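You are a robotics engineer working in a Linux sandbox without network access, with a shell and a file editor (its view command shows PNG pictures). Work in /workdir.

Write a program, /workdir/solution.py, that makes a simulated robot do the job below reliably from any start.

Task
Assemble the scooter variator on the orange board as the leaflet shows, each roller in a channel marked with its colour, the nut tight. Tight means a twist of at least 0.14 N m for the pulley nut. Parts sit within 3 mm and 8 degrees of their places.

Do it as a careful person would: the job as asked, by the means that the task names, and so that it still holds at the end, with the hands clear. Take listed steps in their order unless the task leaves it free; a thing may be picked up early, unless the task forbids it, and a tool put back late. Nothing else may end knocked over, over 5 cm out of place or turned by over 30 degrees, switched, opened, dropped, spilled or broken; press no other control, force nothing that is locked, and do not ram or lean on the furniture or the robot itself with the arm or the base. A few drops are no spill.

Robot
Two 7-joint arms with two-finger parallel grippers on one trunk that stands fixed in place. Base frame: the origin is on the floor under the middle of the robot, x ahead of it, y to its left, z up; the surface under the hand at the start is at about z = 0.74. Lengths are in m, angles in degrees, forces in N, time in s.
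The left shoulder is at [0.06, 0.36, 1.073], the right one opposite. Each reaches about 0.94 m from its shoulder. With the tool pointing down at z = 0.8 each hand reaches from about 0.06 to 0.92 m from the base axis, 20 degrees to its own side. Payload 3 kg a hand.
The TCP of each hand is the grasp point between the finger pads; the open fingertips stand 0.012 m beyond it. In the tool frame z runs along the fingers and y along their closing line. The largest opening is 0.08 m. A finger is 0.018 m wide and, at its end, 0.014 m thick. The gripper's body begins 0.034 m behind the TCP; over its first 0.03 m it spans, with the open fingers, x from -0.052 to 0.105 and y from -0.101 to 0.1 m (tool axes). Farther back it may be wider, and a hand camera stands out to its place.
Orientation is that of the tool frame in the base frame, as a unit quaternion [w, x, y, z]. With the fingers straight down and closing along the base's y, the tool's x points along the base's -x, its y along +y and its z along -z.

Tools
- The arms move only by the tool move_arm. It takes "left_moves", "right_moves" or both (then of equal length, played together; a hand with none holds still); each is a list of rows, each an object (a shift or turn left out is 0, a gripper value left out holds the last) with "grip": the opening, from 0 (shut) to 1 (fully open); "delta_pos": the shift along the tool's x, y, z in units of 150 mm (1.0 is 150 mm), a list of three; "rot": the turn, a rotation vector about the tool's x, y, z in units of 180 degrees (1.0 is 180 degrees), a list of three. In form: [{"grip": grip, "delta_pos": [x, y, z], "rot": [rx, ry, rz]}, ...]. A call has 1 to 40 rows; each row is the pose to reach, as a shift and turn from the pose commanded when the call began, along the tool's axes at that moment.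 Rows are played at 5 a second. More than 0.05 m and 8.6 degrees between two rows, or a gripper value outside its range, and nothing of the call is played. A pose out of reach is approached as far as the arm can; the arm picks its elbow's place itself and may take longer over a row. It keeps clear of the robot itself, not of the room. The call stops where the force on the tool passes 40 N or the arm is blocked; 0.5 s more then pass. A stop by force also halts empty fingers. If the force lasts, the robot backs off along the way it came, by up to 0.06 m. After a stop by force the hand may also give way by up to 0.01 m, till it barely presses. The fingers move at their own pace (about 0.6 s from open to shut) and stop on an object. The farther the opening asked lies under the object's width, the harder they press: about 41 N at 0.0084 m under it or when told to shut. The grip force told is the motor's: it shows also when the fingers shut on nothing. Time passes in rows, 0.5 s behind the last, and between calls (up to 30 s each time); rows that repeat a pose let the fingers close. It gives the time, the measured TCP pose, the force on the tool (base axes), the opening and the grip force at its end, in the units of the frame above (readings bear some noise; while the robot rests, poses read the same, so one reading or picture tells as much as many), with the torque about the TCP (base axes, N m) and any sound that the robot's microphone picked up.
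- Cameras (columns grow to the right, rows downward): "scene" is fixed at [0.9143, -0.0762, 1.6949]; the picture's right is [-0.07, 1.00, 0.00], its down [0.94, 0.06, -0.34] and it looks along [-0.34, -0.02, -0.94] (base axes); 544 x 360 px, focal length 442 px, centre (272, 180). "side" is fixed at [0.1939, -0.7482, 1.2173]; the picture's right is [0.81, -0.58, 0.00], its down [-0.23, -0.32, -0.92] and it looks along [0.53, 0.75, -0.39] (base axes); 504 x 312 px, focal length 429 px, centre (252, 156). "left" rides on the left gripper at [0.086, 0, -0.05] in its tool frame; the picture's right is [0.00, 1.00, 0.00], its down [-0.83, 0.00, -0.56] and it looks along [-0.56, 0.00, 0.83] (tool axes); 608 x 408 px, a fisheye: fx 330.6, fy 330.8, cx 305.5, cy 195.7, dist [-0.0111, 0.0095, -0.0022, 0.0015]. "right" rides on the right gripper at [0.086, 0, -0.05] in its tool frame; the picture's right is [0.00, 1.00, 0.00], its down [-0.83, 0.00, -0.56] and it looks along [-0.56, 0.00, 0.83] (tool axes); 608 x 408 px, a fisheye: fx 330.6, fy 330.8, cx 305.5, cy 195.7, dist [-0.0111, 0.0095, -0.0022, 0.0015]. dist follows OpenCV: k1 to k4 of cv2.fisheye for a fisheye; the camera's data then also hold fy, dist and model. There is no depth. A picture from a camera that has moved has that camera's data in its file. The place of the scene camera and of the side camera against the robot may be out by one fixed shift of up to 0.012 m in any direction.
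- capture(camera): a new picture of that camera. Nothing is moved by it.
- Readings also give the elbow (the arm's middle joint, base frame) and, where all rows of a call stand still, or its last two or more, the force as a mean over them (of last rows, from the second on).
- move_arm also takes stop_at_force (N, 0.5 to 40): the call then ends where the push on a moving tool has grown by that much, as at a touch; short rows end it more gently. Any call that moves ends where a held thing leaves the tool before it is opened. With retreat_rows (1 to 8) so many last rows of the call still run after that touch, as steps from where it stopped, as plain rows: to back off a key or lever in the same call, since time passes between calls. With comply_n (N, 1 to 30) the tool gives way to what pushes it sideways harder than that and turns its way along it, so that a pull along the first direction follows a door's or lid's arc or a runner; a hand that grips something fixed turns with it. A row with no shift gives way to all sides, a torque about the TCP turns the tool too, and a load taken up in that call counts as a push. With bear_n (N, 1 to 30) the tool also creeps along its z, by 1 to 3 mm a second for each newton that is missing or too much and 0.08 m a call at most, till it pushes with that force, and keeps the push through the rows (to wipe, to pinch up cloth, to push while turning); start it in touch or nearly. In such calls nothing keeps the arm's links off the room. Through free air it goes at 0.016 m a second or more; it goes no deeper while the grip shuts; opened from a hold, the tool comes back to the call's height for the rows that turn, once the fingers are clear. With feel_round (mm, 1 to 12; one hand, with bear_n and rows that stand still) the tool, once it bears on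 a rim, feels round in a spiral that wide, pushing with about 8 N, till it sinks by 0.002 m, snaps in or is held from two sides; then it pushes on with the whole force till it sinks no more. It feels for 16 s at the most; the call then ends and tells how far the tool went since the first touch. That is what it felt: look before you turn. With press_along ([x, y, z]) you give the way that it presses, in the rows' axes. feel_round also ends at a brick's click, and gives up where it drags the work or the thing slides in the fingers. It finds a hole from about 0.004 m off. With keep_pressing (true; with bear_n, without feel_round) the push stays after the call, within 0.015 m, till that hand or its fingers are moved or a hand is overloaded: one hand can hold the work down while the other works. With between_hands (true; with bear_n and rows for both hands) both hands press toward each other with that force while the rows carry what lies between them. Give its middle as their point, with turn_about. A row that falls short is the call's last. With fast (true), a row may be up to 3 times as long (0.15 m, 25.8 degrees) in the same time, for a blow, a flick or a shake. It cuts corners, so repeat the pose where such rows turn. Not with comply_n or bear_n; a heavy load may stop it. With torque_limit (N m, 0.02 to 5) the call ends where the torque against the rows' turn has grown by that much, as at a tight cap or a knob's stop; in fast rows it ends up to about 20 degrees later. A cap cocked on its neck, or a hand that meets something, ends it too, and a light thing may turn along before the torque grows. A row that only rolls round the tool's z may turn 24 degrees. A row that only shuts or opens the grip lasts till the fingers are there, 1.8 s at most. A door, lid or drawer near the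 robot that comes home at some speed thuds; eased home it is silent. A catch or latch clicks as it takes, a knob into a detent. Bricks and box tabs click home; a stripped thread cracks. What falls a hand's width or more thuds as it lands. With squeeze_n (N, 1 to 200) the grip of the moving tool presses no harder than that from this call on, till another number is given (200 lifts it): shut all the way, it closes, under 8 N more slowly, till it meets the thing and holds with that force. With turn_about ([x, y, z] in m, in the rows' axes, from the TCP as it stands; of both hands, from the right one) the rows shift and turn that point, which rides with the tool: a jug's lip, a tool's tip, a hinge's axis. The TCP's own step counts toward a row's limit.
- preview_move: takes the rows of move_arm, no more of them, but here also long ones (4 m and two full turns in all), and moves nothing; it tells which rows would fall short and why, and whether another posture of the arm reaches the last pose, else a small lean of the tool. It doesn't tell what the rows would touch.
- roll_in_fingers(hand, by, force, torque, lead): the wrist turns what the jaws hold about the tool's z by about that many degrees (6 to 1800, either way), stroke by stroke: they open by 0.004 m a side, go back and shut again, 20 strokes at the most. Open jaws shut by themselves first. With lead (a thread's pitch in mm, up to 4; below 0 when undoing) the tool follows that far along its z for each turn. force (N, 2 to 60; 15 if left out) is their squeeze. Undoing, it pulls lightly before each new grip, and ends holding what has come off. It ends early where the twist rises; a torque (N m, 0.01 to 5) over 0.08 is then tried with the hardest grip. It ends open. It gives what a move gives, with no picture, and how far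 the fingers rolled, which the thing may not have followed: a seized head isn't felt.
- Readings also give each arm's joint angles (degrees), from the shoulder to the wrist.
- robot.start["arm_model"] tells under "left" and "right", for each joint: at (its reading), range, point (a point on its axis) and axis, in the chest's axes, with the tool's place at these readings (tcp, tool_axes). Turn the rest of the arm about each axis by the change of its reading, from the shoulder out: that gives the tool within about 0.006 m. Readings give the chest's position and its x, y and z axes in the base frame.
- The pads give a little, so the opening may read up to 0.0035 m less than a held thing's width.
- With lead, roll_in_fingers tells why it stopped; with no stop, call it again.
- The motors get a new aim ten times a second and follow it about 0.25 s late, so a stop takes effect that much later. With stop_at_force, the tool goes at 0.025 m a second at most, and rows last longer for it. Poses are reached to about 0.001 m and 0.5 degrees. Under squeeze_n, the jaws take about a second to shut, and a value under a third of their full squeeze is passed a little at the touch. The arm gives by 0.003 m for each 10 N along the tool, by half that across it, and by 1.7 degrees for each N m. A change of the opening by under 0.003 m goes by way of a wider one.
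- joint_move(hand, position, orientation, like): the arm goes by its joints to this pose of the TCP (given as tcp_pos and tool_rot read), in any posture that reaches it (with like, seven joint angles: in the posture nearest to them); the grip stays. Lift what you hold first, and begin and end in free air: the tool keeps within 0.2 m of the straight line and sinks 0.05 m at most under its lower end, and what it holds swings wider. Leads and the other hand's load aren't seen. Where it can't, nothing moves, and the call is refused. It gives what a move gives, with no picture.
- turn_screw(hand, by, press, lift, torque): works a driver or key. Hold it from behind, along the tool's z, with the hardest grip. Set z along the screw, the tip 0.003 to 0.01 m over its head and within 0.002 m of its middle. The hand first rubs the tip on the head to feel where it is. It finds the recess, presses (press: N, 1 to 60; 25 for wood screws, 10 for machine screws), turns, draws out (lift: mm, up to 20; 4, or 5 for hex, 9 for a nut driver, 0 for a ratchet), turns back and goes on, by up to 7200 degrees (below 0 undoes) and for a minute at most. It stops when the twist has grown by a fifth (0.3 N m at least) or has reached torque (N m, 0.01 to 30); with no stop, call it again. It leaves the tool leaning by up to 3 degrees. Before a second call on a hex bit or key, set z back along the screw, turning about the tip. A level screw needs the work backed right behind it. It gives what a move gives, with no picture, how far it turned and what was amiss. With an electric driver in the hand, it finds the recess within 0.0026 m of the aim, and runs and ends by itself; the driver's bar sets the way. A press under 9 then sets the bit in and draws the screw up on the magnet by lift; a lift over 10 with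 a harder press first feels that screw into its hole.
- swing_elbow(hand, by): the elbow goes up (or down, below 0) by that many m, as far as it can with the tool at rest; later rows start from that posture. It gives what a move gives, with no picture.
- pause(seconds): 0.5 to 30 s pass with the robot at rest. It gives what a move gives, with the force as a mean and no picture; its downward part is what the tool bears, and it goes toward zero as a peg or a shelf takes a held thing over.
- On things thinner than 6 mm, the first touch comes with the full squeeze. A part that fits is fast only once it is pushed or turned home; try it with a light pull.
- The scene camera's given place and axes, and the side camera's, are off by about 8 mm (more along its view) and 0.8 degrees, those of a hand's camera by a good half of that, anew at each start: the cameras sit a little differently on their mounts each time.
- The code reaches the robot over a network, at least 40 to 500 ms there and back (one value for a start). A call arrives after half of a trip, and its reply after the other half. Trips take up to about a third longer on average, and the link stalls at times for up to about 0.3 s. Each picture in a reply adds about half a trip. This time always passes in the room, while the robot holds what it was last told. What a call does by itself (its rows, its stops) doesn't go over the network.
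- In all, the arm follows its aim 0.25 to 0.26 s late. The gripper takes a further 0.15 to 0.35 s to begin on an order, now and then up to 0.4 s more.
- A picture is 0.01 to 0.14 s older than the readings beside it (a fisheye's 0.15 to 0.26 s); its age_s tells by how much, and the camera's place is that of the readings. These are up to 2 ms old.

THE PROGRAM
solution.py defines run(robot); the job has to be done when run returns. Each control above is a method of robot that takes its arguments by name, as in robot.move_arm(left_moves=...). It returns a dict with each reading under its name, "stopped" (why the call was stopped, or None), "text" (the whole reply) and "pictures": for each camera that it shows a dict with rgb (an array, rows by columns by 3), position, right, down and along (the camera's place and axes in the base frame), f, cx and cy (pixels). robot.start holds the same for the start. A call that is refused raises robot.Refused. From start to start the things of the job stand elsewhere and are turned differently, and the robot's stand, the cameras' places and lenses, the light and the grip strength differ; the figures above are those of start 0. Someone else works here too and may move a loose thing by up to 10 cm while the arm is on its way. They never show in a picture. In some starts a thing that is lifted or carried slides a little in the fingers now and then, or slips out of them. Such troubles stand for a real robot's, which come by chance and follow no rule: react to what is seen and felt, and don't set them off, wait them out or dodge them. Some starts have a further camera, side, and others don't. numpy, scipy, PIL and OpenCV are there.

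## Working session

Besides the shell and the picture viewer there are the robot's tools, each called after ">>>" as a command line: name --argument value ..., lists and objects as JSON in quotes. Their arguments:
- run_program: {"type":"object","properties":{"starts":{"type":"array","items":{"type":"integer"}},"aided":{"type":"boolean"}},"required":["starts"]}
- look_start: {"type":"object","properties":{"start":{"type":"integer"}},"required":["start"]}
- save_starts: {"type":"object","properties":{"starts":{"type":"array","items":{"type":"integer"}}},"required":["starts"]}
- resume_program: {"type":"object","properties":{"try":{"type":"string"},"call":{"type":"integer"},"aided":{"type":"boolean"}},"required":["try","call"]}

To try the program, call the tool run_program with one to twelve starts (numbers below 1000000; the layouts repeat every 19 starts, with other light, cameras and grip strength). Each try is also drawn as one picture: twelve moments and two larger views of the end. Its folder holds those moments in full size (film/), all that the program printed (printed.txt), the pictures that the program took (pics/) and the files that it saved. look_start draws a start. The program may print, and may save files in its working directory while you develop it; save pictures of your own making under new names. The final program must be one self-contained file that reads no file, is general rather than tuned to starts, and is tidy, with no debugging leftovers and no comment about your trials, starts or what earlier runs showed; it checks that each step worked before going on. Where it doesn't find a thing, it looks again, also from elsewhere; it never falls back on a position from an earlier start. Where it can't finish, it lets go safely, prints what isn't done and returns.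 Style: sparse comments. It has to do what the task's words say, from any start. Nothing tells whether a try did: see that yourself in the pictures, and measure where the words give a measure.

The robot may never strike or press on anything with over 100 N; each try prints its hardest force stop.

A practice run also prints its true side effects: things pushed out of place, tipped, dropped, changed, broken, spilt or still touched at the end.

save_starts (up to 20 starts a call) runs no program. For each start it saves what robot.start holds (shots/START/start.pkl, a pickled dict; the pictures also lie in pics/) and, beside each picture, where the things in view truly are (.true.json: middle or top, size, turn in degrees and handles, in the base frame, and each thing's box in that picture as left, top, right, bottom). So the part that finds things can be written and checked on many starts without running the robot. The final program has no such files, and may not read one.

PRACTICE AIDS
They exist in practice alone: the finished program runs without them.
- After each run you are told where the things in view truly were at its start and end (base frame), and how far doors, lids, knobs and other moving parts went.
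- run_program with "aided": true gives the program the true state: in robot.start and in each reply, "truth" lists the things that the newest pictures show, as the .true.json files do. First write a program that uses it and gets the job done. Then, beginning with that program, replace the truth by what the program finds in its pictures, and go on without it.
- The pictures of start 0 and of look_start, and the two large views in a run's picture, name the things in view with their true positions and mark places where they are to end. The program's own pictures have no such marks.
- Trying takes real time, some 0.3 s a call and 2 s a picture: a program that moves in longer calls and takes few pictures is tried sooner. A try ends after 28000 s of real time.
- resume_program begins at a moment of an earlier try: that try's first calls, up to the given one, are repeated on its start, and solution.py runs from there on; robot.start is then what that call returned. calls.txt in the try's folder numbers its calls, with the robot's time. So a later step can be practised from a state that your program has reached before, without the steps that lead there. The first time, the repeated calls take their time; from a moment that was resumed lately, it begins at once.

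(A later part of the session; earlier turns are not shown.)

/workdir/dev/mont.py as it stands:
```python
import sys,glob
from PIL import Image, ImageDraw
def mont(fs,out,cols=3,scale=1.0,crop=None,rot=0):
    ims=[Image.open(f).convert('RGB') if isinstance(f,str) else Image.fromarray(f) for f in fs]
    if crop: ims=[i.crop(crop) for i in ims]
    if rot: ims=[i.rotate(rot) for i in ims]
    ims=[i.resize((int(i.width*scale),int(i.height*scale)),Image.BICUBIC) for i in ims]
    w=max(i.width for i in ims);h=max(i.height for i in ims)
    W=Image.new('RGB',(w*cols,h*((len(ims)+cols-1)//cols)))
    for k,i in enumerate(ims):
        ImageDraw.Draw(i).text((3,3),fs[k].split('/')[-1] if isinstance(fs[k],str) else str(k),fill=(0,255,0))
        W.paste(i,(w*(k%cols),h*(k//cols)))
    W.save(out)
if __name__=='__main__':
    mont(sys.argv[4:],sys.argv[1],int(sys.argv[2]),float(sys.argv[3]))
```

```bash
cd /workdir; cat dev/src/5_parts.py; cat dev/src/6_finding.py
```

```text
# ---------------------------------------------------------------- parts

FINGERTIP = 12 * MM
ALL_ROUND = range(0, 360, 15)
FLIP = turn(X, 180)


class Hold:
    """A family of grips: the lines along which the fingers close, the points that they close on,
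    and how far (mm) the fingertips may reach past those points, best first. In a tight corner
    the fingers may close at a slant to those lines, and so turn the part square."""

    def __init__(self, lines, width, depths, seats=True, points=((0, 0, 0),), sideways=(0,), slant=8):
        self.lines, self.width, self.depths, self.seats = np.array(lines), width * MM, depths, seats
        self.points, self.sideways, self.slant = np.array(points) * MM, sideways, slant

    def grips(self, shape):
        for closing in self.lines:
            toward = -Z if abs(closing[2]) < 0.5 else unit(np.cross(closing, Y))
            base = np.c_[np.cross(closing, toward), closing, toward]
            for tilt, point, (rank, depth), side in product(range(0, 360, 10), self.points, enumerate(self.depths), self.sideways):
                R = base @ turn(Y, tilt)
                tool = frame(R, point - R @ (side * MM, 0, FINGERTIP - depth * MM))
                x, y, z = apply(inverse(tool), shape.sparse_cloud).T
                width = 2 * np.abs(y[(np.abs(x) < 10 * MM) & (z < FINGERTIP + MM)]).max()
                if width < self.width + 7 * MM and z.min() > -28 * MM:
                    yield tool, width, 0.3 * rank + abs(side) / 5, self.seats


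def across(yaws):
    return [turn(Z, yaw) @ X for yaw in yaws]


class Kind:
    """A sort of part. It rests on one of its faces, given by their normals; a round part also on its side."""

    def __init__(self, name, shape, yaws, holds, faces, wanted, drop, flips=True, steepest=35, within=(0.5, 0.5, 1.2),
                 tints=("plain",)):
        self.name, self.shape, self.holds, self.drop, self.steepest = name, shape, holds, drop * MM, steepest
        self.faces, self.wanted, self.within = np.array(faces), np.array(wanted), within
        self.tints = tints
        self.round = yaws is ALL_ROUND
        turns = [turn(Z, yaw) for yaw in (range(0, 360, 5) if self.round else yaws)]
        self.symmetries = np.array([frame(R @ F) for R in turns for F in ([EYE, FLIP] if flips else [EYE])])

    @cached_property
    def grips(self):
        """Tool poses in the part's frame, with the width held, a cost, and whether the grip serves to seat it."""
        return [np.array(column) for column in zip(*(grip for hold in self.holds for grip in hold.grips(self.shape)))]

    def like(self, pose, model):
        """The same pose, described as nearly like the model as the part's symmetry allows."""
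        options = pose @ self.symmetries
        return options[np.einsum("nij,ij->n", options[:, :3, :3], model[:3, :3]).argmax()]

    def tidy(self, pose):
        """Describes a round part that lies on its side with its x level."""
        axis = pose[:3, 2]
        if not self.round or abs(axis[2]) > 0.9:
            return pose
        x = unit(np.cross(Z, axis))
        return frame(np.c_[x, np.cross(axis, x), axis], pose[:3, 3])


ENDS = [Z, -Z]
RIM = across(range(0, 360, 5))
ROLLER_HOLDS = [Hold(ENDS, 18, (-6,)), Hold(ENDS, 18, (3, -2, -6), seats=False, sideways=(0, -7, 7)),
                Hold(across(ALL_ROUND), 23, (5, 7, 3.5), seats=False, sideways=(0, -5, 5))]
YELLOW_ROLLER, BLUE_ROLLER = (Kind(f"{colour} roller", ROLLER, ALL_ROUND, ROLLER_HOLDS, ENDS + RIM, RIM,
                                   drop=9.6, within=(1, 0.3, 1.2), tints=(colour,))
                              for colour in ("yellow", "blue"))
DRIVE_SLEEVE = Kind("drive sleeve", SLEEVE, ALL_ROUND,
                    [Hold(across(ALL_ROUND), 24, (5, 8), points=[(0, 0, 16), (0, 0, -16)]),
                     Hold(across(ALL_ROUND), 24, (5, 8), seats=False), Hold(ENDS, 44, (5, 8, 3), seats=False)],
                    ENDS + RIM, ENDS + RIM, drop=48, steepest=65, tints=("plain", "orange"))
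SLIDE_GUIDE = Kind("slide guide", GUIDE, [0],
                   [Hold([Y, -Y], 14.4, (4.5, 3, 1.5), sideways=(0, -4, 4, -7, 7)),
                    Hold([*EYE, *-EYE], 14.4, (4.5, 3, 1.5, -1), seats=False, sideways=(0, -3, 3, -6, 6), slant=42)],
                   ENDS + across(range(0, 360, 90)), ENDS, drop=3, steepest=25, within=(0.8, 0.3, 1.2))
RAMP_PLATE = Kind("ramp plate", PLATE, THIRDS, [Hold(across(ALL_ROUND), 29.4, (3.5, 2, 0.5), points=[(0, 0, 8)])],
                  [-Z], [-Z], drop=5, flips=False, tints=("plain", "yellow", "orange"))
THICK_WASHER = Kind("washer", WASHER, ALL_ROUND, [Hold(across(ALL_ROUND), 28.8, (4, 2.5, 0.7))], ENDS, ENDS, drop=9)
PULLEY_NUT = Kind("nut", NUT, range(0, 360, 60),
                  [Hold(across(SIXTHS), 19, (3.5, 2)), Hold(ENDS, 10.8, (4, 2), seats=False),
                   Hold(across(SIXTHS), 19, (3.5, 2), seats=False, sideways=(-4, 4))],
                  ENDS + across(SIXTHS), ENDS, drop=16, steepest=2.5)
KINDS = RAMP_PLATE, YELLOW_ROLLER, BLUE_ROLLER, SLIDE_GUIDE, DRIVE_SLEEVE, THICK_WASHER, PULLEY_NUT


class Part(Body):
    def __init__(self, kind, pose):
        super().__init__(kind.shape, pose)
        self.kind = kind


class Seat:
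    """Where a part belongs, in the pulley's frame."""

    def __init__(self, kind, pose):
        self.kind, self.pose, self.filled = kind, pose, False


def on_pulley(yaw, radius, height, R=EYE):
    return frame(turn(Z, yaw)) @ frame(R, (radius * MM, 0, height * MM))


def make_seats(channels):
    """The seats, grouped in the order of the leaflet's steps. The yellow channels are listed first."""
    lying = turn(X, 90)
    rollers = [[Seat(kind, on_pulley(yaw, 31.3, 61.5, lying)) for yaw in yaws]
               for kind, yaws in ((YELLOW_ROLLER, channels[:3]), (BLUE_ROLLER, channels[3:]))]
    return rollers + [[Seat(DRIVE_SLEEVE, on_pulley(0, 0, 51))],
                      [Seat(SLIDE_GUIDE, on_pulley(yaw, 51.6, 79)) for yaw in THIRDS],
                      [Seat(RAMP_PLATE, on_pulley(0, 0, 73.3))],
                      [Seat(THICK_WASHER, on_pulley(0, 0, 87.8))],
                      [Seat(PULLEY_NUT, on_pulley(0, 0, 94.7))]]


# ---------------------------------------------------------------- finding

LIKELY, CERTAIN = 0.45, 0.58


@lru_cache(maxsize=None)
def orientations(kind, tilted):
    """The ways in which a part can lie flat, or if tilted, all its ways to lie."""
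    step = min(np.degrees(3 * MM / kind.shape.radius), 15) * (1.5 if tilted else 1)
    faces = kind.faces
    if tilted:
        slopes = np.arange(step, 20 if kind is RAMP_PLATE else 180, step)
        faces = [turn(Z, yaw) @ turn(X, slope) @ -Z
                 for slope in slopes for yaw in np.arange(0, 360, step / np.sin(np.radians(slope)))]
    kept, alike = [], kind.symmetries[:, :3, :3]
    known = np.zeros((0, 9))
    for face, yaw in product(faces, np.arange(0, 360, step)):
        R = turn(Z, yaw) @ (FLIP if face[2] > 0.999 else swing(face, -Z))
        if not kept or (known @ R.ravel()).max() < 1 + 2 * np.cos(np.radians(0.7 * step)):
            kept.append(R)
            known = np.vstack([known, (R @ alike).reshape(-1, 9)])
    return [frame(R, (0, 0, -(kind.shape.sparse_cloud @ R[2]).min())) for R in kept]


def identify(kind, place, views, others, tilted=False, heights=None):
    """The best fit of a part of that kind near the place, with its underside at one of the heights."""
    if heights is None:
        heights = TABLE + MM * np.array((0, 5, 10) if tilted else (0, 12, 21) if len(kind.faces) < 3 else (0, 12))
    poses = [shifted(pose, (*place[:2], heights[0])) for pose in orientations(kind, tilted)]
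    shifts = level_shifts(0.024 if kind is DRIVE_SLEEVE else 0.015, 1.5 * MM, heights - heights[0])
    starts = scan(kind.shape, poses, shifts, views, others)
    fit = best_fit(kind.shape, starts, views, others, widths=(8, 6) * (kind is RAMP_PLATE) + (4, 2.5, 1.5, 1.5))
    if kind in (DRIVE_SLEEVE, RAMP_PLATE) and fit.quality < CERTAIN:
        fit = max(fit, refine(kind.shape, fit.pose, views, others, widths=(6, 4, 2.5, 1.5, 1.5)), key=lambda f: f.evidence)
    return fit


def has_colour(kind, pose, views, others):
    points = apply(pose, kind.shape.sparse_cloud * 0.85)
    colours = np.vstack([view.colours(points)[view.sees(points, others)] for view in views] + [np.ones(3)])
    red, green, blue = (colours / (colours.sum(1, keepdims=True) + 1)).T
    shares = {"orange": 0.2, "blue": np.mean(blue > red + 0.08), "yellow": np.mean((green > blue + 0.17) & (green > 0.355)),
              "plain": np.mean((np.abs(blue - red) < 0.3) & (blue < red + 0.08)) / 2}
    return max(shares, key=shares.get) in kind.tints


def rests_on(support, shape, pose):
    core = apply(pose, shape.sparse_cloud * 0.75)
    sunk = np.mean(core[:, 2] < support.under(core, 1) - 3 * MM)
    return sunk < 0.1 and support.room(apply(pose, shape.sparse_cloud), 3) < 5 * MM


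def cuts_into(part, pulley, bodies):
    """Whether the part would take up room that the pulley's drum or the bodies fill."""
    points = apply(part.pose, part.shape.cloud[::7])
    x, y, z = apply(inverse(pulley), points).T / MM
    r, off_channel = np.hypot(x, y), np.radians(np.degrees(np.arctan2(y, x)) % 60 - 30)
    floor = np.where(r * np.abs(np.sin(off_channel)) < 11.5, np.interp(r, (36, 62), (50, 70)), 60)
    within = (15 < r) & (r < 64) & (z < floor - 1.5)
    for body in bodies:
        local = apply(inverse(body.pose), points)
        for solid in set(body.shape.solids) - {DRUM}:
            within |= solid.blocks(local, local + 1e-6, -1.2 * MM)
    return within.mean() > 0.06


def recognise(place, views, others, kinds, support=None, **options):
    """The part that fits best near the place, and how well it fits."""
    best, found, fits = Fit(np.eye(4)), None, {}
    for kind in kinds if views else ():
        if kind.shape not in fits:
            fits[kind.shape] = identify(kind, place, views, others, **options)
        fit = fits[kind.shape]
        if (fit.evidence > best.evidence and fit.count > 50 and has_colour(kind, fit.pose, views, others)
                and (support is None or rests_on(support, kind.shape, fit.pose))):
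            best, found = fit, Part(kind, kind.tidy(fit.pose))
    return found, best.quality


def covers(parts, place):
    clouds = [np.vstack([apply(part.pose, part.shape.sparse_cloud), part.place]) for part in parts]
    return any(np.linalg.norm(cloud[:, :2] - place[:2], axis=1).min() < 7 * MM for cloud in clouds)


def sort_channels(pulley, views):
    """The bearings of the channels, from the yellowest mark to the bluest."""
    marks = np.array([(pulley @ frame(turn(Z, yaw)) @ MARK)[:3, 3] for yaw in SIXTHS])
    blueness = []
    for view in views:
        colours = view.colours(marks)
        hidden = ~view.sees(marks + 0.5 * MM * Z, [Body(PULLEY, pulley)])
        blueness.append(np.ma.array((colours[:, 2] - colours[:, 0]) / (colours.sum(1) + 30), mask=hidden))
    return np.array(SIXTHS)[np.argsort(np.ma.median(np.ma.array(blueness), 0).filled(0))]


def find_board(views, others):
    sheet = Sheet(*WORKSPACE, 4 * MM)
    layers = []
    for view in views:
        uv, seen = sheet.pixels(view, BOARD_TOP, others)
        image = view.sample(uv).astype(np.float32)
        layers.append(np.ma.array((image[..., 0] - image[..., 1]) / (image.sum(2) + 30), mask=seen == 0))
    orange = np.ma.median(np.ma.array(layers), 0).filled(0).astype(np.float32)
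    found = []
    for yaw in range(-24, 25, 3):
        u, v = (grid(*[np.arange(-90, 91) * sheet.step / MM] * 2, [0]) @ turn(Z, yaw)).T[:2].reshape(2, 181, 181)
        outside = np.maximum(np.abs(u) - BOARD_CORNERS[0][0], np.abs(v) - BOARD_CORNERS[0][1])
        match = cv2.filter2D(orange, -1, (-np.sign(outside) * (np.abs(outside) < 20)).astype(np.float32))
        found += [(score, frame(turn(Z, yaw), (*xy, BOARD_TOP))) for xy, score in sheet.peaks(match, 0.1, 1)]
    start = max(found, key=lambda item: item[0])[1]
    return refine(BOARD, start, views, others, widths=(8, 5, 3, 2), spread=np.array([0.01, 0.01, 1e-4, 1e-4, 1e-4, 0.1]))


def find_leaflet(views, board, others):
    poses = [board @ frame(turn(Z, yaw) @ turn(Y, 30.3), (0.165, y, TABLE - BOARD_TOP))
             for y in span(-0.11, 0.11, 0.01) for yaw in (-3, 0, 3)]
    starts = scan(LEAFLET, poses, grid(span(-0.03, 0.03, 2 * MM), span(-4 * MM, 4 * MM, 2 * MM), [0]), views, others, keep=5)
    spread = np.array([0.01, 0.01, 1e-4, 1e-4, 0.003, 0.1])
    fit = best_fit(LEAFLET, starts, views, others, widths=(6, 4, 2.5, 1.5), spread=spread)
    return fit.pose if fit.quality > 0.4 else None


def spot(views, terrain, known, board, area, count):
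    """The places where something small and unknown stands out in most views; the clearest, near the board, first."""
    sheet = Sheet(*area, 2 * MM)
    points = grid(sheet.xs, sheet.ys, [BOARD_TOP + 3 * MM])
    neutral = (np.indices(sheet.shape).sum(0) % 2 * 255).astype(np.uint8)[..., None]
    total, weights = 0, 5
    for view in views:
        uv, seen = sheet.pixels(view, points[0, 2], known)
        image = view.sample(uv, cv2.GaussianBlur(view.rgb, (0, 0), 0.7))
        usual = cv2.medianBlur(np.where(seen[..., None], image, neutral), 31).astype(np.float32)
        change = np.log(image + np.float32(15)) - np.log(usual + 15)
        light = change.mean(2)
        contrast = np.hypot(np.linalg.norm(change - light[..., None], axis=2), 0.4 * light)
        rays = view.eye - points
        for height in (0.05, 0.065, 0.085, 0.11):
            passing = points + rays * height / rays[:, 2:]
            seen *= (terrain.under(passing, 1) < passing[:, 2] - 0.012).reshape(sheet.shape)
        weight = seen / np.linalg.norm(rays, axis=1).reshape(sheet.shape) ** 4
        total += weight * np.sqrt(cv2.GaussianBlur(np.minimum(contrast, 0.6) * seen, (0, 0), 2.5))
        weights += weight
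    prior = np.interp(terrain.under(points, 1) - TABLE, (0.025, 0.03, 0.065, 0.07), (1, 0.6, 0.6, 0))
    prior *= np.interp(off_board(board, points), (0.08, 0.22), (1, 0.5))
    salience = (total / weights * prior.reshape(sheet.shape)).astype(np.float32)
    return [np.append(xy, points[0, 2]) for xy, _ in sheet.peaks(salience, 0.01, count)]
```

```bash
cd /workdir; cat dev/src/4_arm.py dev/src/3_room.py; sed -n 345,372p runs/024_start77/log.txt | cut -c1-220
```

```text
# ---------------------------------------------------------------- arms

DOWN = np.diag([-1.0, 1.0, -1.0])
OPEN = 0.08
UPPER_ARM, FOREARM, LONGEST_STRETCH = 0.3266, 0.3928, 0.708
FOREARM_AXIS = ((0, -0.02), (0, 0.05), (0, 0.1), (0.06, 0.09), (0.12, 0.07), (0.18, 0.02), (0.24, 0))
WIDEST_TWIST = 140


class Trouble(Exception):
    """A step didn't go as planned and may be tried again; place is where things need another look."""

    def __init__(self, message, place=None):
        super().__init__(message)
        self.place = place


class Stuck(Exception):
    """The job can't go on."""


def attitude(yaw, tilt=0):
    """The fingers point down; a positive tilt raises the camera's side of the hand."""
    return turn(Z, yaw) @ DOWN @ turn(Y, tilt)


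def lean(poses):
    return angle(poses[..., :3, 2], -Z)


def from_quaternion(q):
    w, v = q[0], np.array(q[1:], float)
    return rotation(unit(v) * 2 * np.arctan2(np.linalg.norm(v), w))


def between(a, b, share):
    spin = rotation_vector(b[:3, :3] @ a[:3, :3].T)
    return frame(rotation(spin * share) @ a[:3, :3], a[:3, 3] + (b - a)[:3, 3] * share)


def steps_between(a, b, length):
    """Poses from a to b, one for each row; the rows are short where they sink toward the things on the table."""
    sinking = min(a[2, 3], TABLE + 0.17) - b[2, 3]
    if sinking > MM and a[2, 3] > TABLE + 0.19:
        middle = between(a, b, 1 - sinking / (a - b)[2, 3])
        return steps_between(a, middle, length) + steps_between(middle, b, length)
    n = max(1, int(np.ceil(max(distance(a, b) / length, twist_between(a, b) / 8, sinking / 0.008) - 1e-3)))
    return [between(a, b, s) for s in np.arange(1, n + 1) / n]


class Arm:
    def __init__(self, robot, side):
        self.robot, self.side = robot, side
        self.sign = 1 if side == "left" else -1
        self.reading = robot.start
        first_joint = np.array(robot.start["arm_model"][side]["point"][0])
        self.shoulder = robot.start["chest position"] + first_joint @ np.array(robot.start["chest axes"])
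        self.rest = frame(DOWN, (0.44, self.sign * 0.48, 1.07))
        self.mount = NOMINAL_MOUNT.copy()
        self.calibrated = False
        self.aim = self.pose
        self.load = None
        self.regrip = False
        self.failures = []

    @property
    def pose(self):
        return frame(from_quaternion(self.reading[self.side + "_tool_rot"]), self.reading[self.side + "_tcp_pos"])

    @property
    def gap(self):
        return self.reading[self.side + "_finger_gap"]

    @property
    def cramped(self):
        """Whether the elbow has wandered far from its place over the arm."""
        return abs(self.reading[self.side + "_joint angles"][2]) > 35

    def straighten(self):
        try:
            self.reading = self.robot.joint_move(hand=self.side, position=self.rest[:3, 3].tolist(),
                                                 orientation=[0, 0, 1, 0], like=[-17, -25, 0, 145, 0, 60, 0])
        except self.robot.Refused:
            self.reading = self.robot.swing_elbow(hand=self.side, by=0.3)
        self.aim = self.pose

    def mind_elbow(self, target, terrain):
        """Where the forearm will be low over something, raises the elbow to where it is reckoned to be."""
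        if self.headroom(target, terrain) < 0.07:
            self.call("swing_elbow", hand=self.side, by=0.15)

    def heading(self, places):
        return np.degrees(np.arctan2(places[..., 1] - self.shoulder[1], places[..., 0] - self.shoulder[0]))

    def twist(self, poses):
        """How far the wrist is turned from the middle of its range."""
        yaw = np.degrees(np.arctan2(-poses[..., 1, 0] - poses[..., 0, 1], poses[..., 1, 1] - poses[..., 0, 0]))
        return (yaw - self.heading(poses[..., :3, 3]) + 45 * self.sign + 180) % 360 - 180

    def twisted(self, place, twist, axis=-Z):
        return frame(swing(-Z, axis) @ attitude(self.heading(place) + twist - 45 * self.sign), place)

    def posture(self, poses):
        """With the elbow over the arm: the wrist's place from the shoulder, the forearm's line, and the wrist's hinge."""
        z = poses[..., :3, 2]
        offset = poses[..., :3, 3] - 0.207 * z - self.shoulder
        hinge = unit(np.cross(Z, offset))
        for _ in range(3):
            centre = offset - 0.088 * unit(np.cross(z, hinge))
            stretch = np.linalg.norm(centre, axis=-1, keepdims=True)
            cosine = (stretch ** 2 + FOREARM ** 2 - UPPER_ARM ** 2) / (2 * stretch * FOREARM)
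            dip = np.arccos(np.clip(cosine, -1, 1)) + 0.21
            side = unit(np.cross(Z, centre))
            forearm = (np.cos(dip) * centre + np.sin(dip) * np.cross(side, centre)) / stretch
            hinge = unit(np.cross(forearm, z))
            hinge *= np.sign(dot(hinge, side))[..., None]
        return centre, forearm, hinge

    def wrist(self, poses):
        """How far the wrist is from the shoulder, and its three joints' angles."""
        x, z = poses[..., :3, 0], poses[..., :3, 2]
        centre, forearm, hinge = self.posture(poses)
        return (np.linalg.norm(centre, axis=-1), bearing(unit(np.cross(Z, centre)), hinge, forearm),
                bearing(forearm, z, hinge), (bearing(np.cross(hinge, z), x, -z) + 45 * self.sign + 180) % 360 - 180)

    def headroom(self, poses, terrain):
        """How far the wrist and the forearm, which bulges toward the other arm, could sink before they met something."""
        centre, forearm, hinge = self.posture(poses)
        points = np.array([self.shoulder + centre - back * forearm - self.sign * aside * hinge for back, aside in FOREARM_AXIS])
        return (points[..., 2] - terrain.under(points, 35)).min(0) - 0.055

    def strain(self, poses):
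        """A cost for each pose that grows toward the arm's limits, and is infinite beyond them."""
        stretch, roll, bend, twist = self.wrist(poses)
        roll, twist = np.abs(roll), np.maximum(np.abs(twist), np.abs(self.twist(poses)) - 15)
        cost = (lean(poses) / 25) ** 2 + np.maximum(stretch - 0.67, 0) / 0.02 + np.maximum(twist - 110, 0) / 30
        cost += np.maximum(15 - bend, 0) / 15 + np.maximum(roll - 35, 0) / 20
        for failed in self.failures:
            cost += 8 * np.exp(-(((poses - failed)[..., :3, :] / (0.5, 0.5, 0.5, 0.07)) ** 2).sum((-1, -2)))
        beyond = (stretch > LONGEST_STRETCH) | (stretch < 0.25) | (twist > WIDEST_TWIST) | (bend < -18) | (roll > 70)
        return np.where(beyond, np.inf, cost)

    def sweep(self, start, end):
        """Poses from start to end, turning the way that the wrist can go."""
        twists = self.twist(np.array([start, end]))
        n = int(max(distance(start, end) / 0.03, abs(twists[1] - twists[0]) / 7, angle(start[:3, 2], end[:3, 2]) / 7)) + 1
        blends = [start + (end - start) * s for s in np.arange(n + 1) / n]
        return [self.twisted(T[:3, 3], twist, T[:3, 2]) for T, twist in zip(blends, np.linspace(*twists, n + 1))]

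    def rows(self, poses):
        local = [inverse(self.aim) @ pose for pose in poses]
        return [{"delta_pos": (T[:3, 3] / 0.15).tolist(), "rot": (rotation_vector(T[:3, :3]) / np.pi).tolist()}
                for T in local]

    def call(self, control, **arguments):
        try:
            self.reading = getattr(self.robot, control)(**arguments)
        except self.robot.Refused as refusal:
            raise Trouble(f"the {self.side} arm refused a move: {refusal}")
        if self.load and self.gap < 4 * MM:
            name, self.load, self.aim = self.load.kind.name, None, self.pose
            raise Trouble(f"the {name} slipped out of the fingers", self.aim[:3, 3])
        return self.reading["stopped"]

    def follow(self, poses, step=0.045, gap=None, settle=0, **options):
        """Goes through the poses, and returns why it was stopped, if it was."""
        path = [p for a, b in zip([self.aim] + poses, poses) for p in steps_between(a, b, step)]
        path += path[-1:] * settle
        while path:
            count = next((k for k, p in enumerate(path[:40]) if twist_between(p, self.aim) > 160), 40)
            batch, path = path[:count], path[count:]
            rows = self.rows(batch)
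            if gap is not None:
                rows = [dict(row, grip=float(np.clip(gap / OPEN, 0, 1))) for row in rows]
            stopped = self.call("move_arm", **{self.side + "_moves": rows}, **options)
            here, there = self.pose, batch[-1]
            self.aim = frame((there if twist_between(here, there) < 0.8 else here)[:3, :3],
                             (here if stopped or distance(here, there) > 2.5 * MM else there)[:3, 3])
            if stopped or not options and (distance(here, there) > 0.01 or twist_between(here, there) > 3):
                return stopped or "out of reach"
        return None

    def go(self, poses, **options):
        stopped = self.follow(poses, **options)
        if stopped:
            self.failures.append(poses[-1])
            raise Trouble(f"the {self.side} arm was stopped: {stopped}", None if stopped == "out of reach" else self.aim[:3, 3])

    def slide(self, by, **options):
        return self.follow([shifted(self.aim, by)], **options)

    def align(self, target, within):
        """Creeps onto the target, till the error along each of its axes is within so many mm."""
        for gain in (1, 0.7, 0.6, 0.6, 0.5, 0.5, 0.5, 0.5):
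            here = self.pose
            shift = (target - here)[:3, 3]
            spin = rotation_vector(target[:3, :3] @ here[:3, :3].T)
            if (np.abs(shift @ target[:3, :3]) < np.array(within) * MM).all() and np.linalg.norm(spin) < 0.006:
                return
            self.go([frame(rotation(spin * gain) @ self.aim[:3, :3], self.aim[:3, 3] + shift * gain)], stop_at_force=8)
        if distance(self.pose, target) > 2.5 * MM or twist_between(self.pose, target) > 1.5:
            self.failures.append(target)
            raise Trouble(f"the {self.side} arm doesn't get to its place")

    def grip(self, gap):
        self.follow([self.aim], gap=gap, settle=2)

    def roll(self, degrees, lead, torque):
        """Turns the nut between the fingers; returns how far they rolled and whether it got tight."""
        stopped = self.call("roll_in_fingers", hand=self.side, by=degrees, lead=float(lead), force=20, torque=torque)
        self.aim = self.pose
        return self.reading.get("fingers rolled", 0), "torque asked" in str(stopped)

    def look(self):
        self.call("pause", seconds=0.5)
        picture = self.robot.capture(camera=self.side)["pictures"][self.side]
        return View(picture, self.pose, self.gap, self.mount)


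# ---------------------------------------------------------------- room

FLOOR_PLAN = Sheet((0.1, -0.8), (1.2, 0.8), 1 * MM)
HAND = [Box((-22, 22), (-101, 101), (-60, -34)), Box((-32, 32), (-103, 103), (-150, -60)),
        Box((-52, -32), (-19, 19), (-85, -45)), Box((32, 105), (-15, 15), (-100, -45)), Tube(0, 65, -280, -110)]
HAND_CLOUD = np.vstack([solid.cloud(step * MM) for solid, step in zip(HAND, (8, 12, 8, 8, 16))])
NEAR_HAND = np.vstack([solid.cloud(0.012) for solid in HAND[:4] + fingers(0.025).solids[2::3]] + [HAND[4].cloud(0.03)])
PADS = np.vstack([Box((-9, 9), (s * 0.01, s * 14), (-7, 12)).cloud(5 * MM) for s in (1, -1)])


@lru_cache(maxsize=None)
def finger_cloud(gap_mm):
    return np.vstack([solid.cloud(2.5 * MM) for solid in fingers(gap_mm * MM).solids])


def cells(points):
    index = np.round((points[..., :2] - FLOOR_PLAN.low) / FLOOR_PLAN.step).astype(np.int32)
    return np.clip(index[..., 0], 0, FLOOR_PLAN.shape[0] - 1), np.clip(index[..., 1], 0, FLOOR_PLAN.shape[1] - 1)


class Terrain:
    """The height of whatever stands on the table. With a floor, the hand also keeps over things not yet seen."""

    def __init__(self, ground, bodies, floor=0.0):
        self.heights, self.floor = ground.copy(), floor
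        for body in bodies:
            points = apply(body.pose, body.shape.cloud)
            np.maximum.at(self.heights, cells(points), points[:, 2].astype(np.float32))
        self.widened = {}

    def under(self, points, margin):
        """The highest thing within margin (mm) of each point."""
        if margin not in self.widened:
            size = 2 * margin + 1
            outline = cv2.MORPH_ELLIPSE if 1 < margin < 6 else cv2.MORPH_RECT
            self.widened[margin] = cv2.dilate(self.heights, cv2.getStructuringElement(outline, (size, size)))
        return self.widened[margin][cells(points)]

    def room(self, points, margin):
        return (points[:, 2] - self.under(points, margin)).min()

    def clearance(self, tool, gap, margin, load=None):
        """How far the hand, with what it holds, could sink before it met something."""
        tips, body = apply(tool, finger_cloud(round(gap / MM))), apply(tool, HAND_CLOUD)
        rooms = [self.room(tips, margin), self.room(body, margin + 5) - 4 * MM, tips[:, 2].min() - self.floor]
        if load is not None:
            rooms.append(self.room(apply(tool @ load.pose, load.shape.sparse_cloud), margin + 1))
        return min(rooms)

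    def shades(self, place, eye):
        """Whether something stands between the place and the eye."""
        start = np.append(place[:2], max(place[2] + 8 * MM, self.under(place, 3) - 8 * MM))
        ray = start + unit(eye - start) * np.arange(0.015, np.linalg.norm(eye - start), 0.002)[:, None]
        return self.room(ray, 3) < 0


class Space:
    """The distance from the terrain of any point near a place; it is negative inside."""

    def __init__(self, terrain, place):
        self.step, self.low = 2.5 * MM, np.array([*place[:2] - 0.17, TABLE - 0.011])
        xs, ys, zs = (low + np.arange(n) * self.step for low, n in zip(self.low, (137, 137, 90)))
        solid = terrain.under(grid(xs, ys), 0).reshape(len(xs), len(ys), 1) > zs
        self.field = (ndimage.distance_transform_edt(~solid) - ndimage.distance_transform_edt(solid) + solid - 0.5) * self.step

    def room(self, clouds):
        return np.array([ndimage.map_coordinates(self.field, ((cloud - self.low) / self.step).T, order=1, mode="nearest").min()
                         for cloud in clouds])


def stereo_points(left, right):
    """The points that two views from side by side show."""
    across = unit(right.eye - left.eye)
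    down = unit(np.cross(left.camera[:3, 2], across))
    focal, widest = 220, 112
    v, u = np.mgrid[-180:200, -330 - widest:330]
    rays = np.dstack([u / focal, v / focal, np.ones(u.shape)]) @ np.array([across, down, np.cross(across, down)])
    images, masks = [], []
    for view in (left, right):
        uv = view.pixels(rays @ view.camera[:3, :3])
        images.append(view.sample(uv, cv2.GaussianBlur(view.rgb, (0, 0), 0.8)))
        masks.append(cv2.erode(view.sample(uv, view.mask()), np.ones((9, 9))) > 250)
    matcher = cv2.StereoSGBM_create(16, widest - 16, 5, P1=600, P2=4800, disp12MaxDiff=1, uniquenessRatio=12,
                                    speckleWindowSize=300, speckleRange=1, mode=cv2.STEREO_SGBM_MODE_HH)
    disparity = matcher.compute(*images) / 16
    match = np.clip(np.arange(u.shape[1]) - disparity.astype(int), 0, u.shape[1] - 1)
    good = (disparity > 17) & masks[0] & np.take_along_axis(masks[1], match, 1)
    return left.eye + rays[good] * (np.linalg.norm(right.eye - left.eye) * focal / disparity[good, None])


def background(pairs, pulley, leaflet=None):
    """The heights of the bulky things on the table, the pulley left out."""
    coarse = 4
    shape = -(-np.array(FLOOR_PLAN.shape) // coarse)
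    heights = np.zeros(shape, np.float32)
    for pair in pairs:
        points = stereo_points(*pair)
        keep = (np.abs(points[:, 2] - TABLE - 0.14) < 0.16) & (np.linalg.norm(points - pair[0].eye, axis=1) < 0.55)
        keep &= (np.linalg.norm(points[:, :2] - pulley[:2, 3], axis=1) > 0.085) | (points[:, 2] > pulley[2, 3] + 0.12)
        if leaflet is not None:
            behind, aside, _ = apply(inverse(leaflet), points).T
            keep &= (behind < -0.03) | (np.abs(aside) > 0.255)
        index, z = np.ravel_multi_index([i // coarse for i in cells(points[keep])], shape), points[keep, 2]
        count, total, squares = (np.bincount(index, w, shape.prod()).reshape(shape) for w in (None, z, z * z))
        top = (total + np.sqrt(np.abs(squares * count - total ** 2))) / np.maximum(count, 1)
        heights = np.maximum(heights, cv2.medianBlur((top * (count > 2)).astype(np.float32), 3))
    for operation, size in ((cv2.MORPH_CLOSE, 3), (cv2.MORPH_OPEN, 7), (cv2.MORPH_CLOSE, 7)):
        heights = cv2.morphologyEx(heights, operation, cv2.getStructuringElement(cv2.MORPH_ELLIPSE, (size, size)))
    heights[heights < TABLE + 0.032] = TABLE
    return np.kron(heights, np.ones((coarse, coarse), np.float32))[:FLOOR_PLAN.shape[0], :FLOOR_PLAN.shape[1]]


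def off_board(board, points):
    """How far the points lie outside the board's outline."""
    return (np.abs(apply(inverse(board), points)[..., :2]) - np.array(BOARD_CORNERS[0]) * MM).max(-1)


def fixtures(board, leaflet):
    """The heights of the table, the board and the leaflet."""
    points = grid(FLOOR_PLAN.xs, FLOOR_PLAN.ys, [TABLE])
    heights = np.where(off_board(board, points) < 0, BOARD_TOP, TABLE)
    if leaflet is not None:
        behind, aside, _ = apply(inverse(leaflet), points).T
        slope = np.minimum(behind / -leaflet[2, 0], 0.27) * (np.abs(aside) < 0.211) * (behind < 0.18)
        heights = np.maximum(heights, TABLE + slope)
    return heights.reshape(FLOOR_PLAN.shape).astype(np.float32)
CHOOSE #413 t=950 cpu=298 blue roller left at [721.9 133.4 761.9] cost 8.1 width 22.9 open 36.9 lean 2 twist -41
  refit v103,104 q=0.75 n=155 d=[-0.2  0.4  0.6] r[-0.2 -0.7  0. ]
  refit v104 q=0.80 n=78 d=[ 0.  0. -0.] r[-0.  0.  0.]
  hover blue roller left at [721.7 132.9 761.4] cost 8.2 width 22.9 open 36.9 lean 2 twist -41 <blue roller [ 0.3  0.1 -0.4] tilt 0>
  align 0 err [0.2 0.6 0.1]
  align 6 err [-0.4  0.1 -0.3]
  took gap 21.7 load [ 0.5 -0.   7.4]
STAGE #429 t=1010 cpu=313 blue roller
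  let_go at local [-380.1  140.8   -2.5] gap 21.6
CHOOSE #434 t=1024 cpu=328 blue roller left at [550.  300.4 750.3] cost 8.1 width 22.9 open 36.9 lean 0 twist -90
  refit v105,106 q=0.73 n=155 d=[ 0.1 -0.7  0.6] r[ 2.  -0.1  0. ]
  refit v106 q=0.70 n=78 d=[-0. -0.  0.] r[ 0. -0.  0.]
  hover blue roller left at [550.4 300.9 749.7] cost 8.3 width 22.9 open 36.9 lean 2 twist -90 <blue roller [-0.4  0.1 -0.7] tilt 0>
  align 0 err [ 0.7 -0.8  0.1]
  align 0 err [ 0.4  0.2 -0. ]
  took gap 21.6 load [-0.6 -0.   7.1]
STAGE #444 t=1068 cpu=339 blue roller
  let_go at local [-380.1  140.5   -2.1] gap 21.6
CHOOSE #449 t=1078 cpu=357 blue roller left at [549.8 300.1 750.7] cost 8.1 width 22.9 open 36.9 lean 0 twist -90
  refit v107,108 q=0.72 n=155 d=[0.1 1.3 1.4] r[-1.4 -0.4  0. ]
  refit v108 q=0.71 n=78 d=[ 0. -0.  0.] r[-0. -0. -0.]
  hover blue roller left at [549.1 299.  749.3] cost 8.2 width 22.9 open 36.9 lean 2 twist -90 <blue roller [-0.1 -0.  -0.3] tilt 0>
  align 1 err [-0.7 -0.7  0.4]
  align 0 err [-0.1 -0.8  0.6]
  took gap 21.8 load [ 0.1 -0.   6.4]
STAGE #460 t=1126 cpu=369 blue roller
  let_go at local [-380.4  141.2   -2.7] gap 21.8
CHOOSE #465 t=1136 cpu=384 blue roller left at [550.  300.9 750.1] cost 8.1 width 22.9 open 36.9 lean 0 twist -90
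```

```bash
cd /workdir; cat dev/x3.py; cat dev/y2.py; sed -n 1,60p dev/lib.py; for s in 80 82 84 92; do echo == $s; grep -E "FORCED DROP|AFTER|TROUBLE|STAGE|CHOOSE|END" runs/024_start$s/log.txt | cut -c1-200 | awk '/FORCED/{f=1} f' | head -14; done
```

```text
from w6 import *
import os
class R: start=pickle.load(open('/workdir/shots/0/start.pkl','rb'))
def state(run,i):
    f=f'/workdir/dev/land_{run}.pkl'
    if not os.path.exists(f):
        b,V,T=setup(run); pickle.dump((b.ground.astype(np.float16),b.ground,b.clutter)[1:],open(f,'wb'))
    v=views2(run,[i])[i]; b=bench(v); b.ground,b.clutter=pickle.load(open(f,'rb')); b.phantoms=[]; b.arms=[Arm(R,s) for s in('left','right')]
    for a in b.arms: a.aim=a.rest
    L=b.loose; b.loose=[]; [b.add(p) for p in L]
    return b
if __name__=='__main__':
    b=state('021_start53',93); p=[p for p in b.loose if p.kind is SLIDE_GUIDE][0]; print(p.pose, b.board[:3,3])
    print([round((b.ground[cells(np.array([x,-.059]))]-TABLE)*1000) for x in np.arange(.85,.96,.005)])
    pl=b.plan([p],[],b.arms); print('plain',pl and (pl.cost,lean(p.pose@pl.grip)))
    for a in b.arms:
        T=b.terrain(without=p); pl=corner_plan(a,p,T)
        if pl: t=p.pose@pl.grip; print(a.side,pl.room,pl.cost,lean(t),t[:3,2],a.headroom(t,T),a.wrist(t))
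        else: print(a.side,None)
from x3 import *
import lib
b=state('022_start62',110); p=Part(SLIDE_GUIDE,frame(rotation(np.radians([67.9,-166.3,1.4])),(.8851,.1661,.7469))); b.loose=[p]; b.add(p)
a=b.arms[0]
for slant in (42,55):
  SLIDE_GUIDE.holds[1].slant=slant
  for give in (0,8,16,24):
    T=b.terrain(without=p,give=give); pl=corner_plan(a,p,T)
    if pl: t=p.pose@pl.grip; print(slant,give,f'room {pl.room*1000:.1f} cost {pl.cost:.1f} off {inverse(pl.grip)[:3,3]*1000} slant {angle(pl.closing,pl.grip[:3,1]):.0f} lean {lean(t):.0f} z {t[:3,2]} y {t[:3,1]} cam {yawof(t):.0f} str {a.wrist(t)[0]:.3f} head {a.headroom(t,T):.3f}',flush=True)
    else: print(slant,give,None)
import glob,pickle,sys,time
sys.path.insert(0,'/workdir/dev')
for f in sorted(glob.glob('/workdir/dev/src/*.py')): exec(compile(open(f).read(),f,'exec'),globals())
from mont import mont
np.set_printoptions(precision=2,suppress=True,linewidth=170)
cv2.setNumThreads(1)
def qR(q):
    w,x,y,z=np.array(q)/np.linalg.norm(q)
    return np.array([[1-2*(y*y+z*z),2*(x*y-w*z),2*(x*z+w*y)],[2*(x*y+w*z),1-2*(x*x+z*z),2*(y*z-w*x)],[2*(x*z-w*y),2*(y*z+w*x),1-2*(x*x+y*y)]])
def load(run):
    o=pickle.load(open(f'/workdir/runs/{run}/out.pkl','rb')); M={h:NOMINAL_MOUNT.copy() for h in('left','right')}; V=[]
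    for e in o:
        n,h,r,p=e[:4]
        v=View(p,frame(qR(r[h+'_tool_rot']),r[h+'_tcp_pos']),r[h+'_finger_gap'],M[h]); v.name=n; v.hand=h; v.truth=e[4] if len(e)>4 else r.get('truth'); V.append(v)
    return V,M
def overlay(view,bodies,scale=2,box=None,others=()):
    im=cv2.resize(view.rgb,None,fx=scale,fy=scale,interpolation=cv2.INTER_CUBIC)
    for b in bodies:
        e=visible_edges(b.shape,b.pose,view,others)
        if len(e):
            for u in view.project(e[:,:3]): cv2.circle(im,tuple(np.round((u+.5)*scale-.5).astype(int).tolist()),1,(0,255,0),-1)
    if box:
        c=(view.project(bodies[0].place)*scale).astype(int); b=box*scale; im=cv2.copyMakeBorder(im,2*b,2*b,2*b,2*b,cv2.BORDER_CONSTANT); c=np.clip(c,-b,view.size*scale+b)+2*b
        im=im[c[1]-b:c[1]+b,c[0]-b:c[0]+b]
    return np.ascontiguousarray(im[::-1,::-1])
def yawof(T): return np.degrees(np.arctan2(T[1,0],T[0,0]))
def views(run):
    V=[]
    for i,d in enumerate(pickle.load(open(f'/workdir/runs/{run}/views.pkl','rb'))):
        v=View(dict(rgb=d['rgb'],f=d['f'][0],fy=d['f'][1],cx=d['c'][0],cy=d['c'][1],dist=d['dist']),d['tool'],d['gap'],d['mount']); v.n=i; v.hand=d['side']; v.truth=d['truth']; V.append(v)
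    last={v.hand:v.mount for v in V}
    for v in V: v.mount=last[v.hand]
    return V
def show(V,cols=3,scale=1.0,out='a'): mont([np.ascontiguousarray(v.rgb[::-1,::-1]) if isinstance(v,View) else v for v in V],f'/workdir/pics/{out}.png',cols,scale)
def views2(run,which=None):
    V=[]; D=pickle.load(open(glob.glob(f'/workdir/runs/{run}/views.pkl')[0],'rb'))
    last={d['side']:d['mount'] for d in D}
    files=sorted((f for f in glob.glob(f'/workdir/runs/{run}/pics/*.png') if '/000_' not in f),key=lambda f:int(f.split('/')[-1].split('_')[0]))
    for i,d in enumerate(D):
        if which is not None and i not in which: V.append(None); continue
        rgb=cv2.imread(files[i])[...,::-1]
        v=View(dict(rgb=rgb,f=d['f'][0],fy=d['f'][1],cx=d['c'][0],cy=d['c'][1],dist=d['dist']),d['tool'],d['gap'],last[d['side']]); v.n=i; v.hand=d['side']; v.truth=d['truth']; v.d=d; V.append(v)
    return V
BYNAME={k.name:k for k in KINDS}
def bench(v):
    b=Job.__new__(Job); d=v.d; b.arms=[]; b.pulley=d['pulley']; b.board=d['board']; b.loose=[Part(BYNAME[n],p) for n,p in d['loose']]; b.nut_tight=True
    b.ground=b.clutter=np.full(FLOOR_PLAN.shape,TABLE,np.float32); b.steps=make_seats(list(SIXTHS)) if d['seats'] else []
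    for s,p,f in zip(b.seats,d['seats'],d['filled']): s.pose=p; s.filled=f
    return b
== 80
FORCED DROP blue roller [34.  62.8 94. ]
TROUBLE #315 t=588 cpu=135 the blue roller slipped out of the fingers [746.3  71.6 864. ]
  AFTER missing {'blue roller': 1} [('blue roller', [159.0, 319.0, -1.0], 0), ('blue roller', [0.0, -30.0, 61.0], 90), ('blue roller', [-26.0, 16.0, 61.0], 90)]
CHOOSE #432 t=849 cpu=314 blue roller left at [750.6 357.2 748.9] cost -11.5 width 23.0 open 29.8 lean 39 twist -35
STAGE #446 t=904 cpu=315 blue roller
CHOOSE #451 t=919 cpu=338 blue roller right at [475.1 241.8 749.7] cost 8.0 width 22.9 open 36.9 lean 1 twist 18
STAGE #464 t=981 cpu=351 blue roller
CHOOSE #469 t=993 cpu=376 blue roller right at [475.6 238.8 750.1] cost 8.0 width 22.9 open 36.9 lean 0 twist -90
STAGE #479 t=1044 cpu=387 blue roller
CHOOSE #484 t=1053 cpu=407 blue roller right at [475.  240.3 749.7] cost 8.0 width 22.9 open 36.9 lean 0 twist -90
STAGE #495 t=1102 cpu=420 blue roller
CHOOSE #500 t=1111 cpu=446 blue roller right at [476.1 240.1 749.6] cost 8.1 width 22.9 open 36.9 lean 0 twist -90
STAGE #511 t=1166 cpu=459 blue roller
CHOOSE #516 t=1175 cpu=485 blue roller right at [475.  240.5 750.2] cost 8.0 width 22.9 open 36.9 lean 0 twist -90
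== 82
FORCED DROP blue roller [ 30.   -7.6 127.7]
TROUBLE #261 t=548 cpu=138 the blue roller slipped out of the fingers [725.4 -55.6 897.7]
  AFTER missing {} [('blue roller', [254.0, -137.0, 12.0], 90), ('blue roller', [1.0, -32.0, 62.0], 90), ('blue roller', [30.0, 40.0, 71.0], 0)]
CHOOSE #320 t=679 cpu=179 blue roller right at [688.2 197.6 763.7] cost 4.2 width 18.0 open 32.0 lean 30 twist 93
CHOOSE #346 t=742 cpu=195 blue roller right at [691.2 -87.4 822.7] cost -9.1 width 23.0 open 31.6 lean 8 twist 106
TROUBLE #356 t=771 cpu=195 the fingers met something beside the blue roller [691.2 -87.1 823. ]
  AFTER missing {} [('blue roller', [-28.0, 16.0, 61.0], 90), ('blue roller', [1.0, -32.0, 62.0], 90), ('blue roller', [30.0, 40.0, 71.0], 0)]
CHOOSE #369 t=790 cpu=222 blue roller right at [691.2 -87.1 823. ] cost -13.3 width 23.0 open 30.7 lean 32 twist 115
TROUBLE #377 t=835 cpu=223 the fingers met something beside the blue roller [691.1 -87.  822.9]
  AFTER missing {} [('blue roller', [-28.0, 15.0, 61.0], 90), ('blue roller', [1.0, -32.0, 62.0], 90), ('blue roller', [30.0, 40.0, 72.0], 0)]
CHOOSE #390 t=855 cpu=253 blue roller right at [691.1 -87.  822.9] cost -13.3 width 23.0 open 30.5 lean 32 twist 115
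STAGE #408 t=912 cpu=254 blue roller
CHOOSE #414 t=928 cpu=287 blue roller left at [476.5 -80.5 749.3] cost 8.0 width 23.0 open 37.0 lean 4 twist 81
STAGE #426 t=996 cpu=300 blue roller
== 84
FORCED DROP yellow roller [ 50.7 -64.3  93.1]
TROUBLE #175 t=408 cpu=123 the yellow roller slipped out of the fingers [677.2 137.6 863.6]
  AFTER missing {} [('yellow roller', [-0.0, 30.0, 61.0], 90), ('yellow roller', [89.0, -218.0, 11.0], 90), ('yellow roller', [15.0, -81.0, 9.0], 180)]
CHOOSE #203 t=462 cpu=129 yellow roller left at [610.8 280.8 763.5] cost 1.9 width 18.0 open 32.0 lean 6 twist 57
CHOOSE #224 t=502 cpu=143 yellow roller left at [707.4 161.  761. ] cost -7.3 width 23.0 open 30.2 lean 20 twist -15
STAGE #236 t=536 cpu=143 yellow roller
CHOOSE #241 t=550 cpu=163 yellow roller right at [475.7 161.  750. ] cost 8.0 width 23.0 open 37.0 lean 1 twist 87
STAGE #254 t=614 cpu=174 yellow roller
CHOOSE #260 t=630 cpu=192 yellow roller right at [475.4 159.9 749.9] cost 8.0 width 23.0 open 37.0 lean 0 twist -90
STAGE #275 t=683 cpu=203 yellow roller
CHOOSE #280 t=692 cpu=227 yellow roller right at [474.9 159.8 749.5] cost 8.0 width 23.0 open 37.0 lean 0 twist -90
STAGE #291 t=747 cpu=238 yellow roller
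CHOOSE #296 t=757 cpu=258 yellow roller right at [475.5 159.7 749.5] cost 8.0 width 23.0 open 37.0 lean 0 twist -90
STAGE #307 t=810 cpu=272 yellow roller
== 92
FORCED DROP yellow roller [-68.9 -44.3  99.3]
TROUBLE #164 t=359 cpu=140 the yellow roller slipped out of the fingers [604.8 158.  871. ]
  AFTER missing {'yellow roller': 1} [('yellow roller', [28.0, -15.0, 62.0], 93), ('yellow roller', [-103.0, -90.0, 3.0], 180), ('yellow roller', [-160.0, -51.0, -2.0], 90)]
CHOOSE #223 t=465 cpu=181 yellow roller left at [646.8 205.4 761.3] cost 8.0 width 22.9 open 36.9 lean 1 twist -45
STAGE #235 t=511 cpu=189 yellow roller
CHOOSE #240 t=525 cpu=207 yellow roller left at [511.2 -99.6 749.7] cost 8.0 width 22.9 open 36.9 lean 0 twist -90
STAGE #266 t=582 cpu=218 yellow roller
CHOOSE #271 t=590 cpu=239 yellow roller left at [511.3 -99.1 750. ] cost 8.0 width 22.9 open 36.9 lean 0 twist -90
STAGE #281 t=638 cpu=250 yellow roller
CHOOSE #286 t=646 cpu=273 yellow roller left at [511.6 -99.1 749.5] cost 8.1 width 22.9 open 36.9 lean 0 twist -90
STAGE #299 t=696 cpu=283 yellow roller
CHOOSE #304 t=704 cpu=305 yellow roller left at [ 512.4 -100.3  749.7] cost 8.1 width 22.9 open 36.9 lean 0 twist -90
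STAGE #315 t=754 cpu=317 yellow roller
CHOOSE #320 t=762 cpu=352 yellow roller left at [ 512.4 -100.6  749.9] cost 8.0 width 22.9 open 36.9 lean 0 twist -90
```

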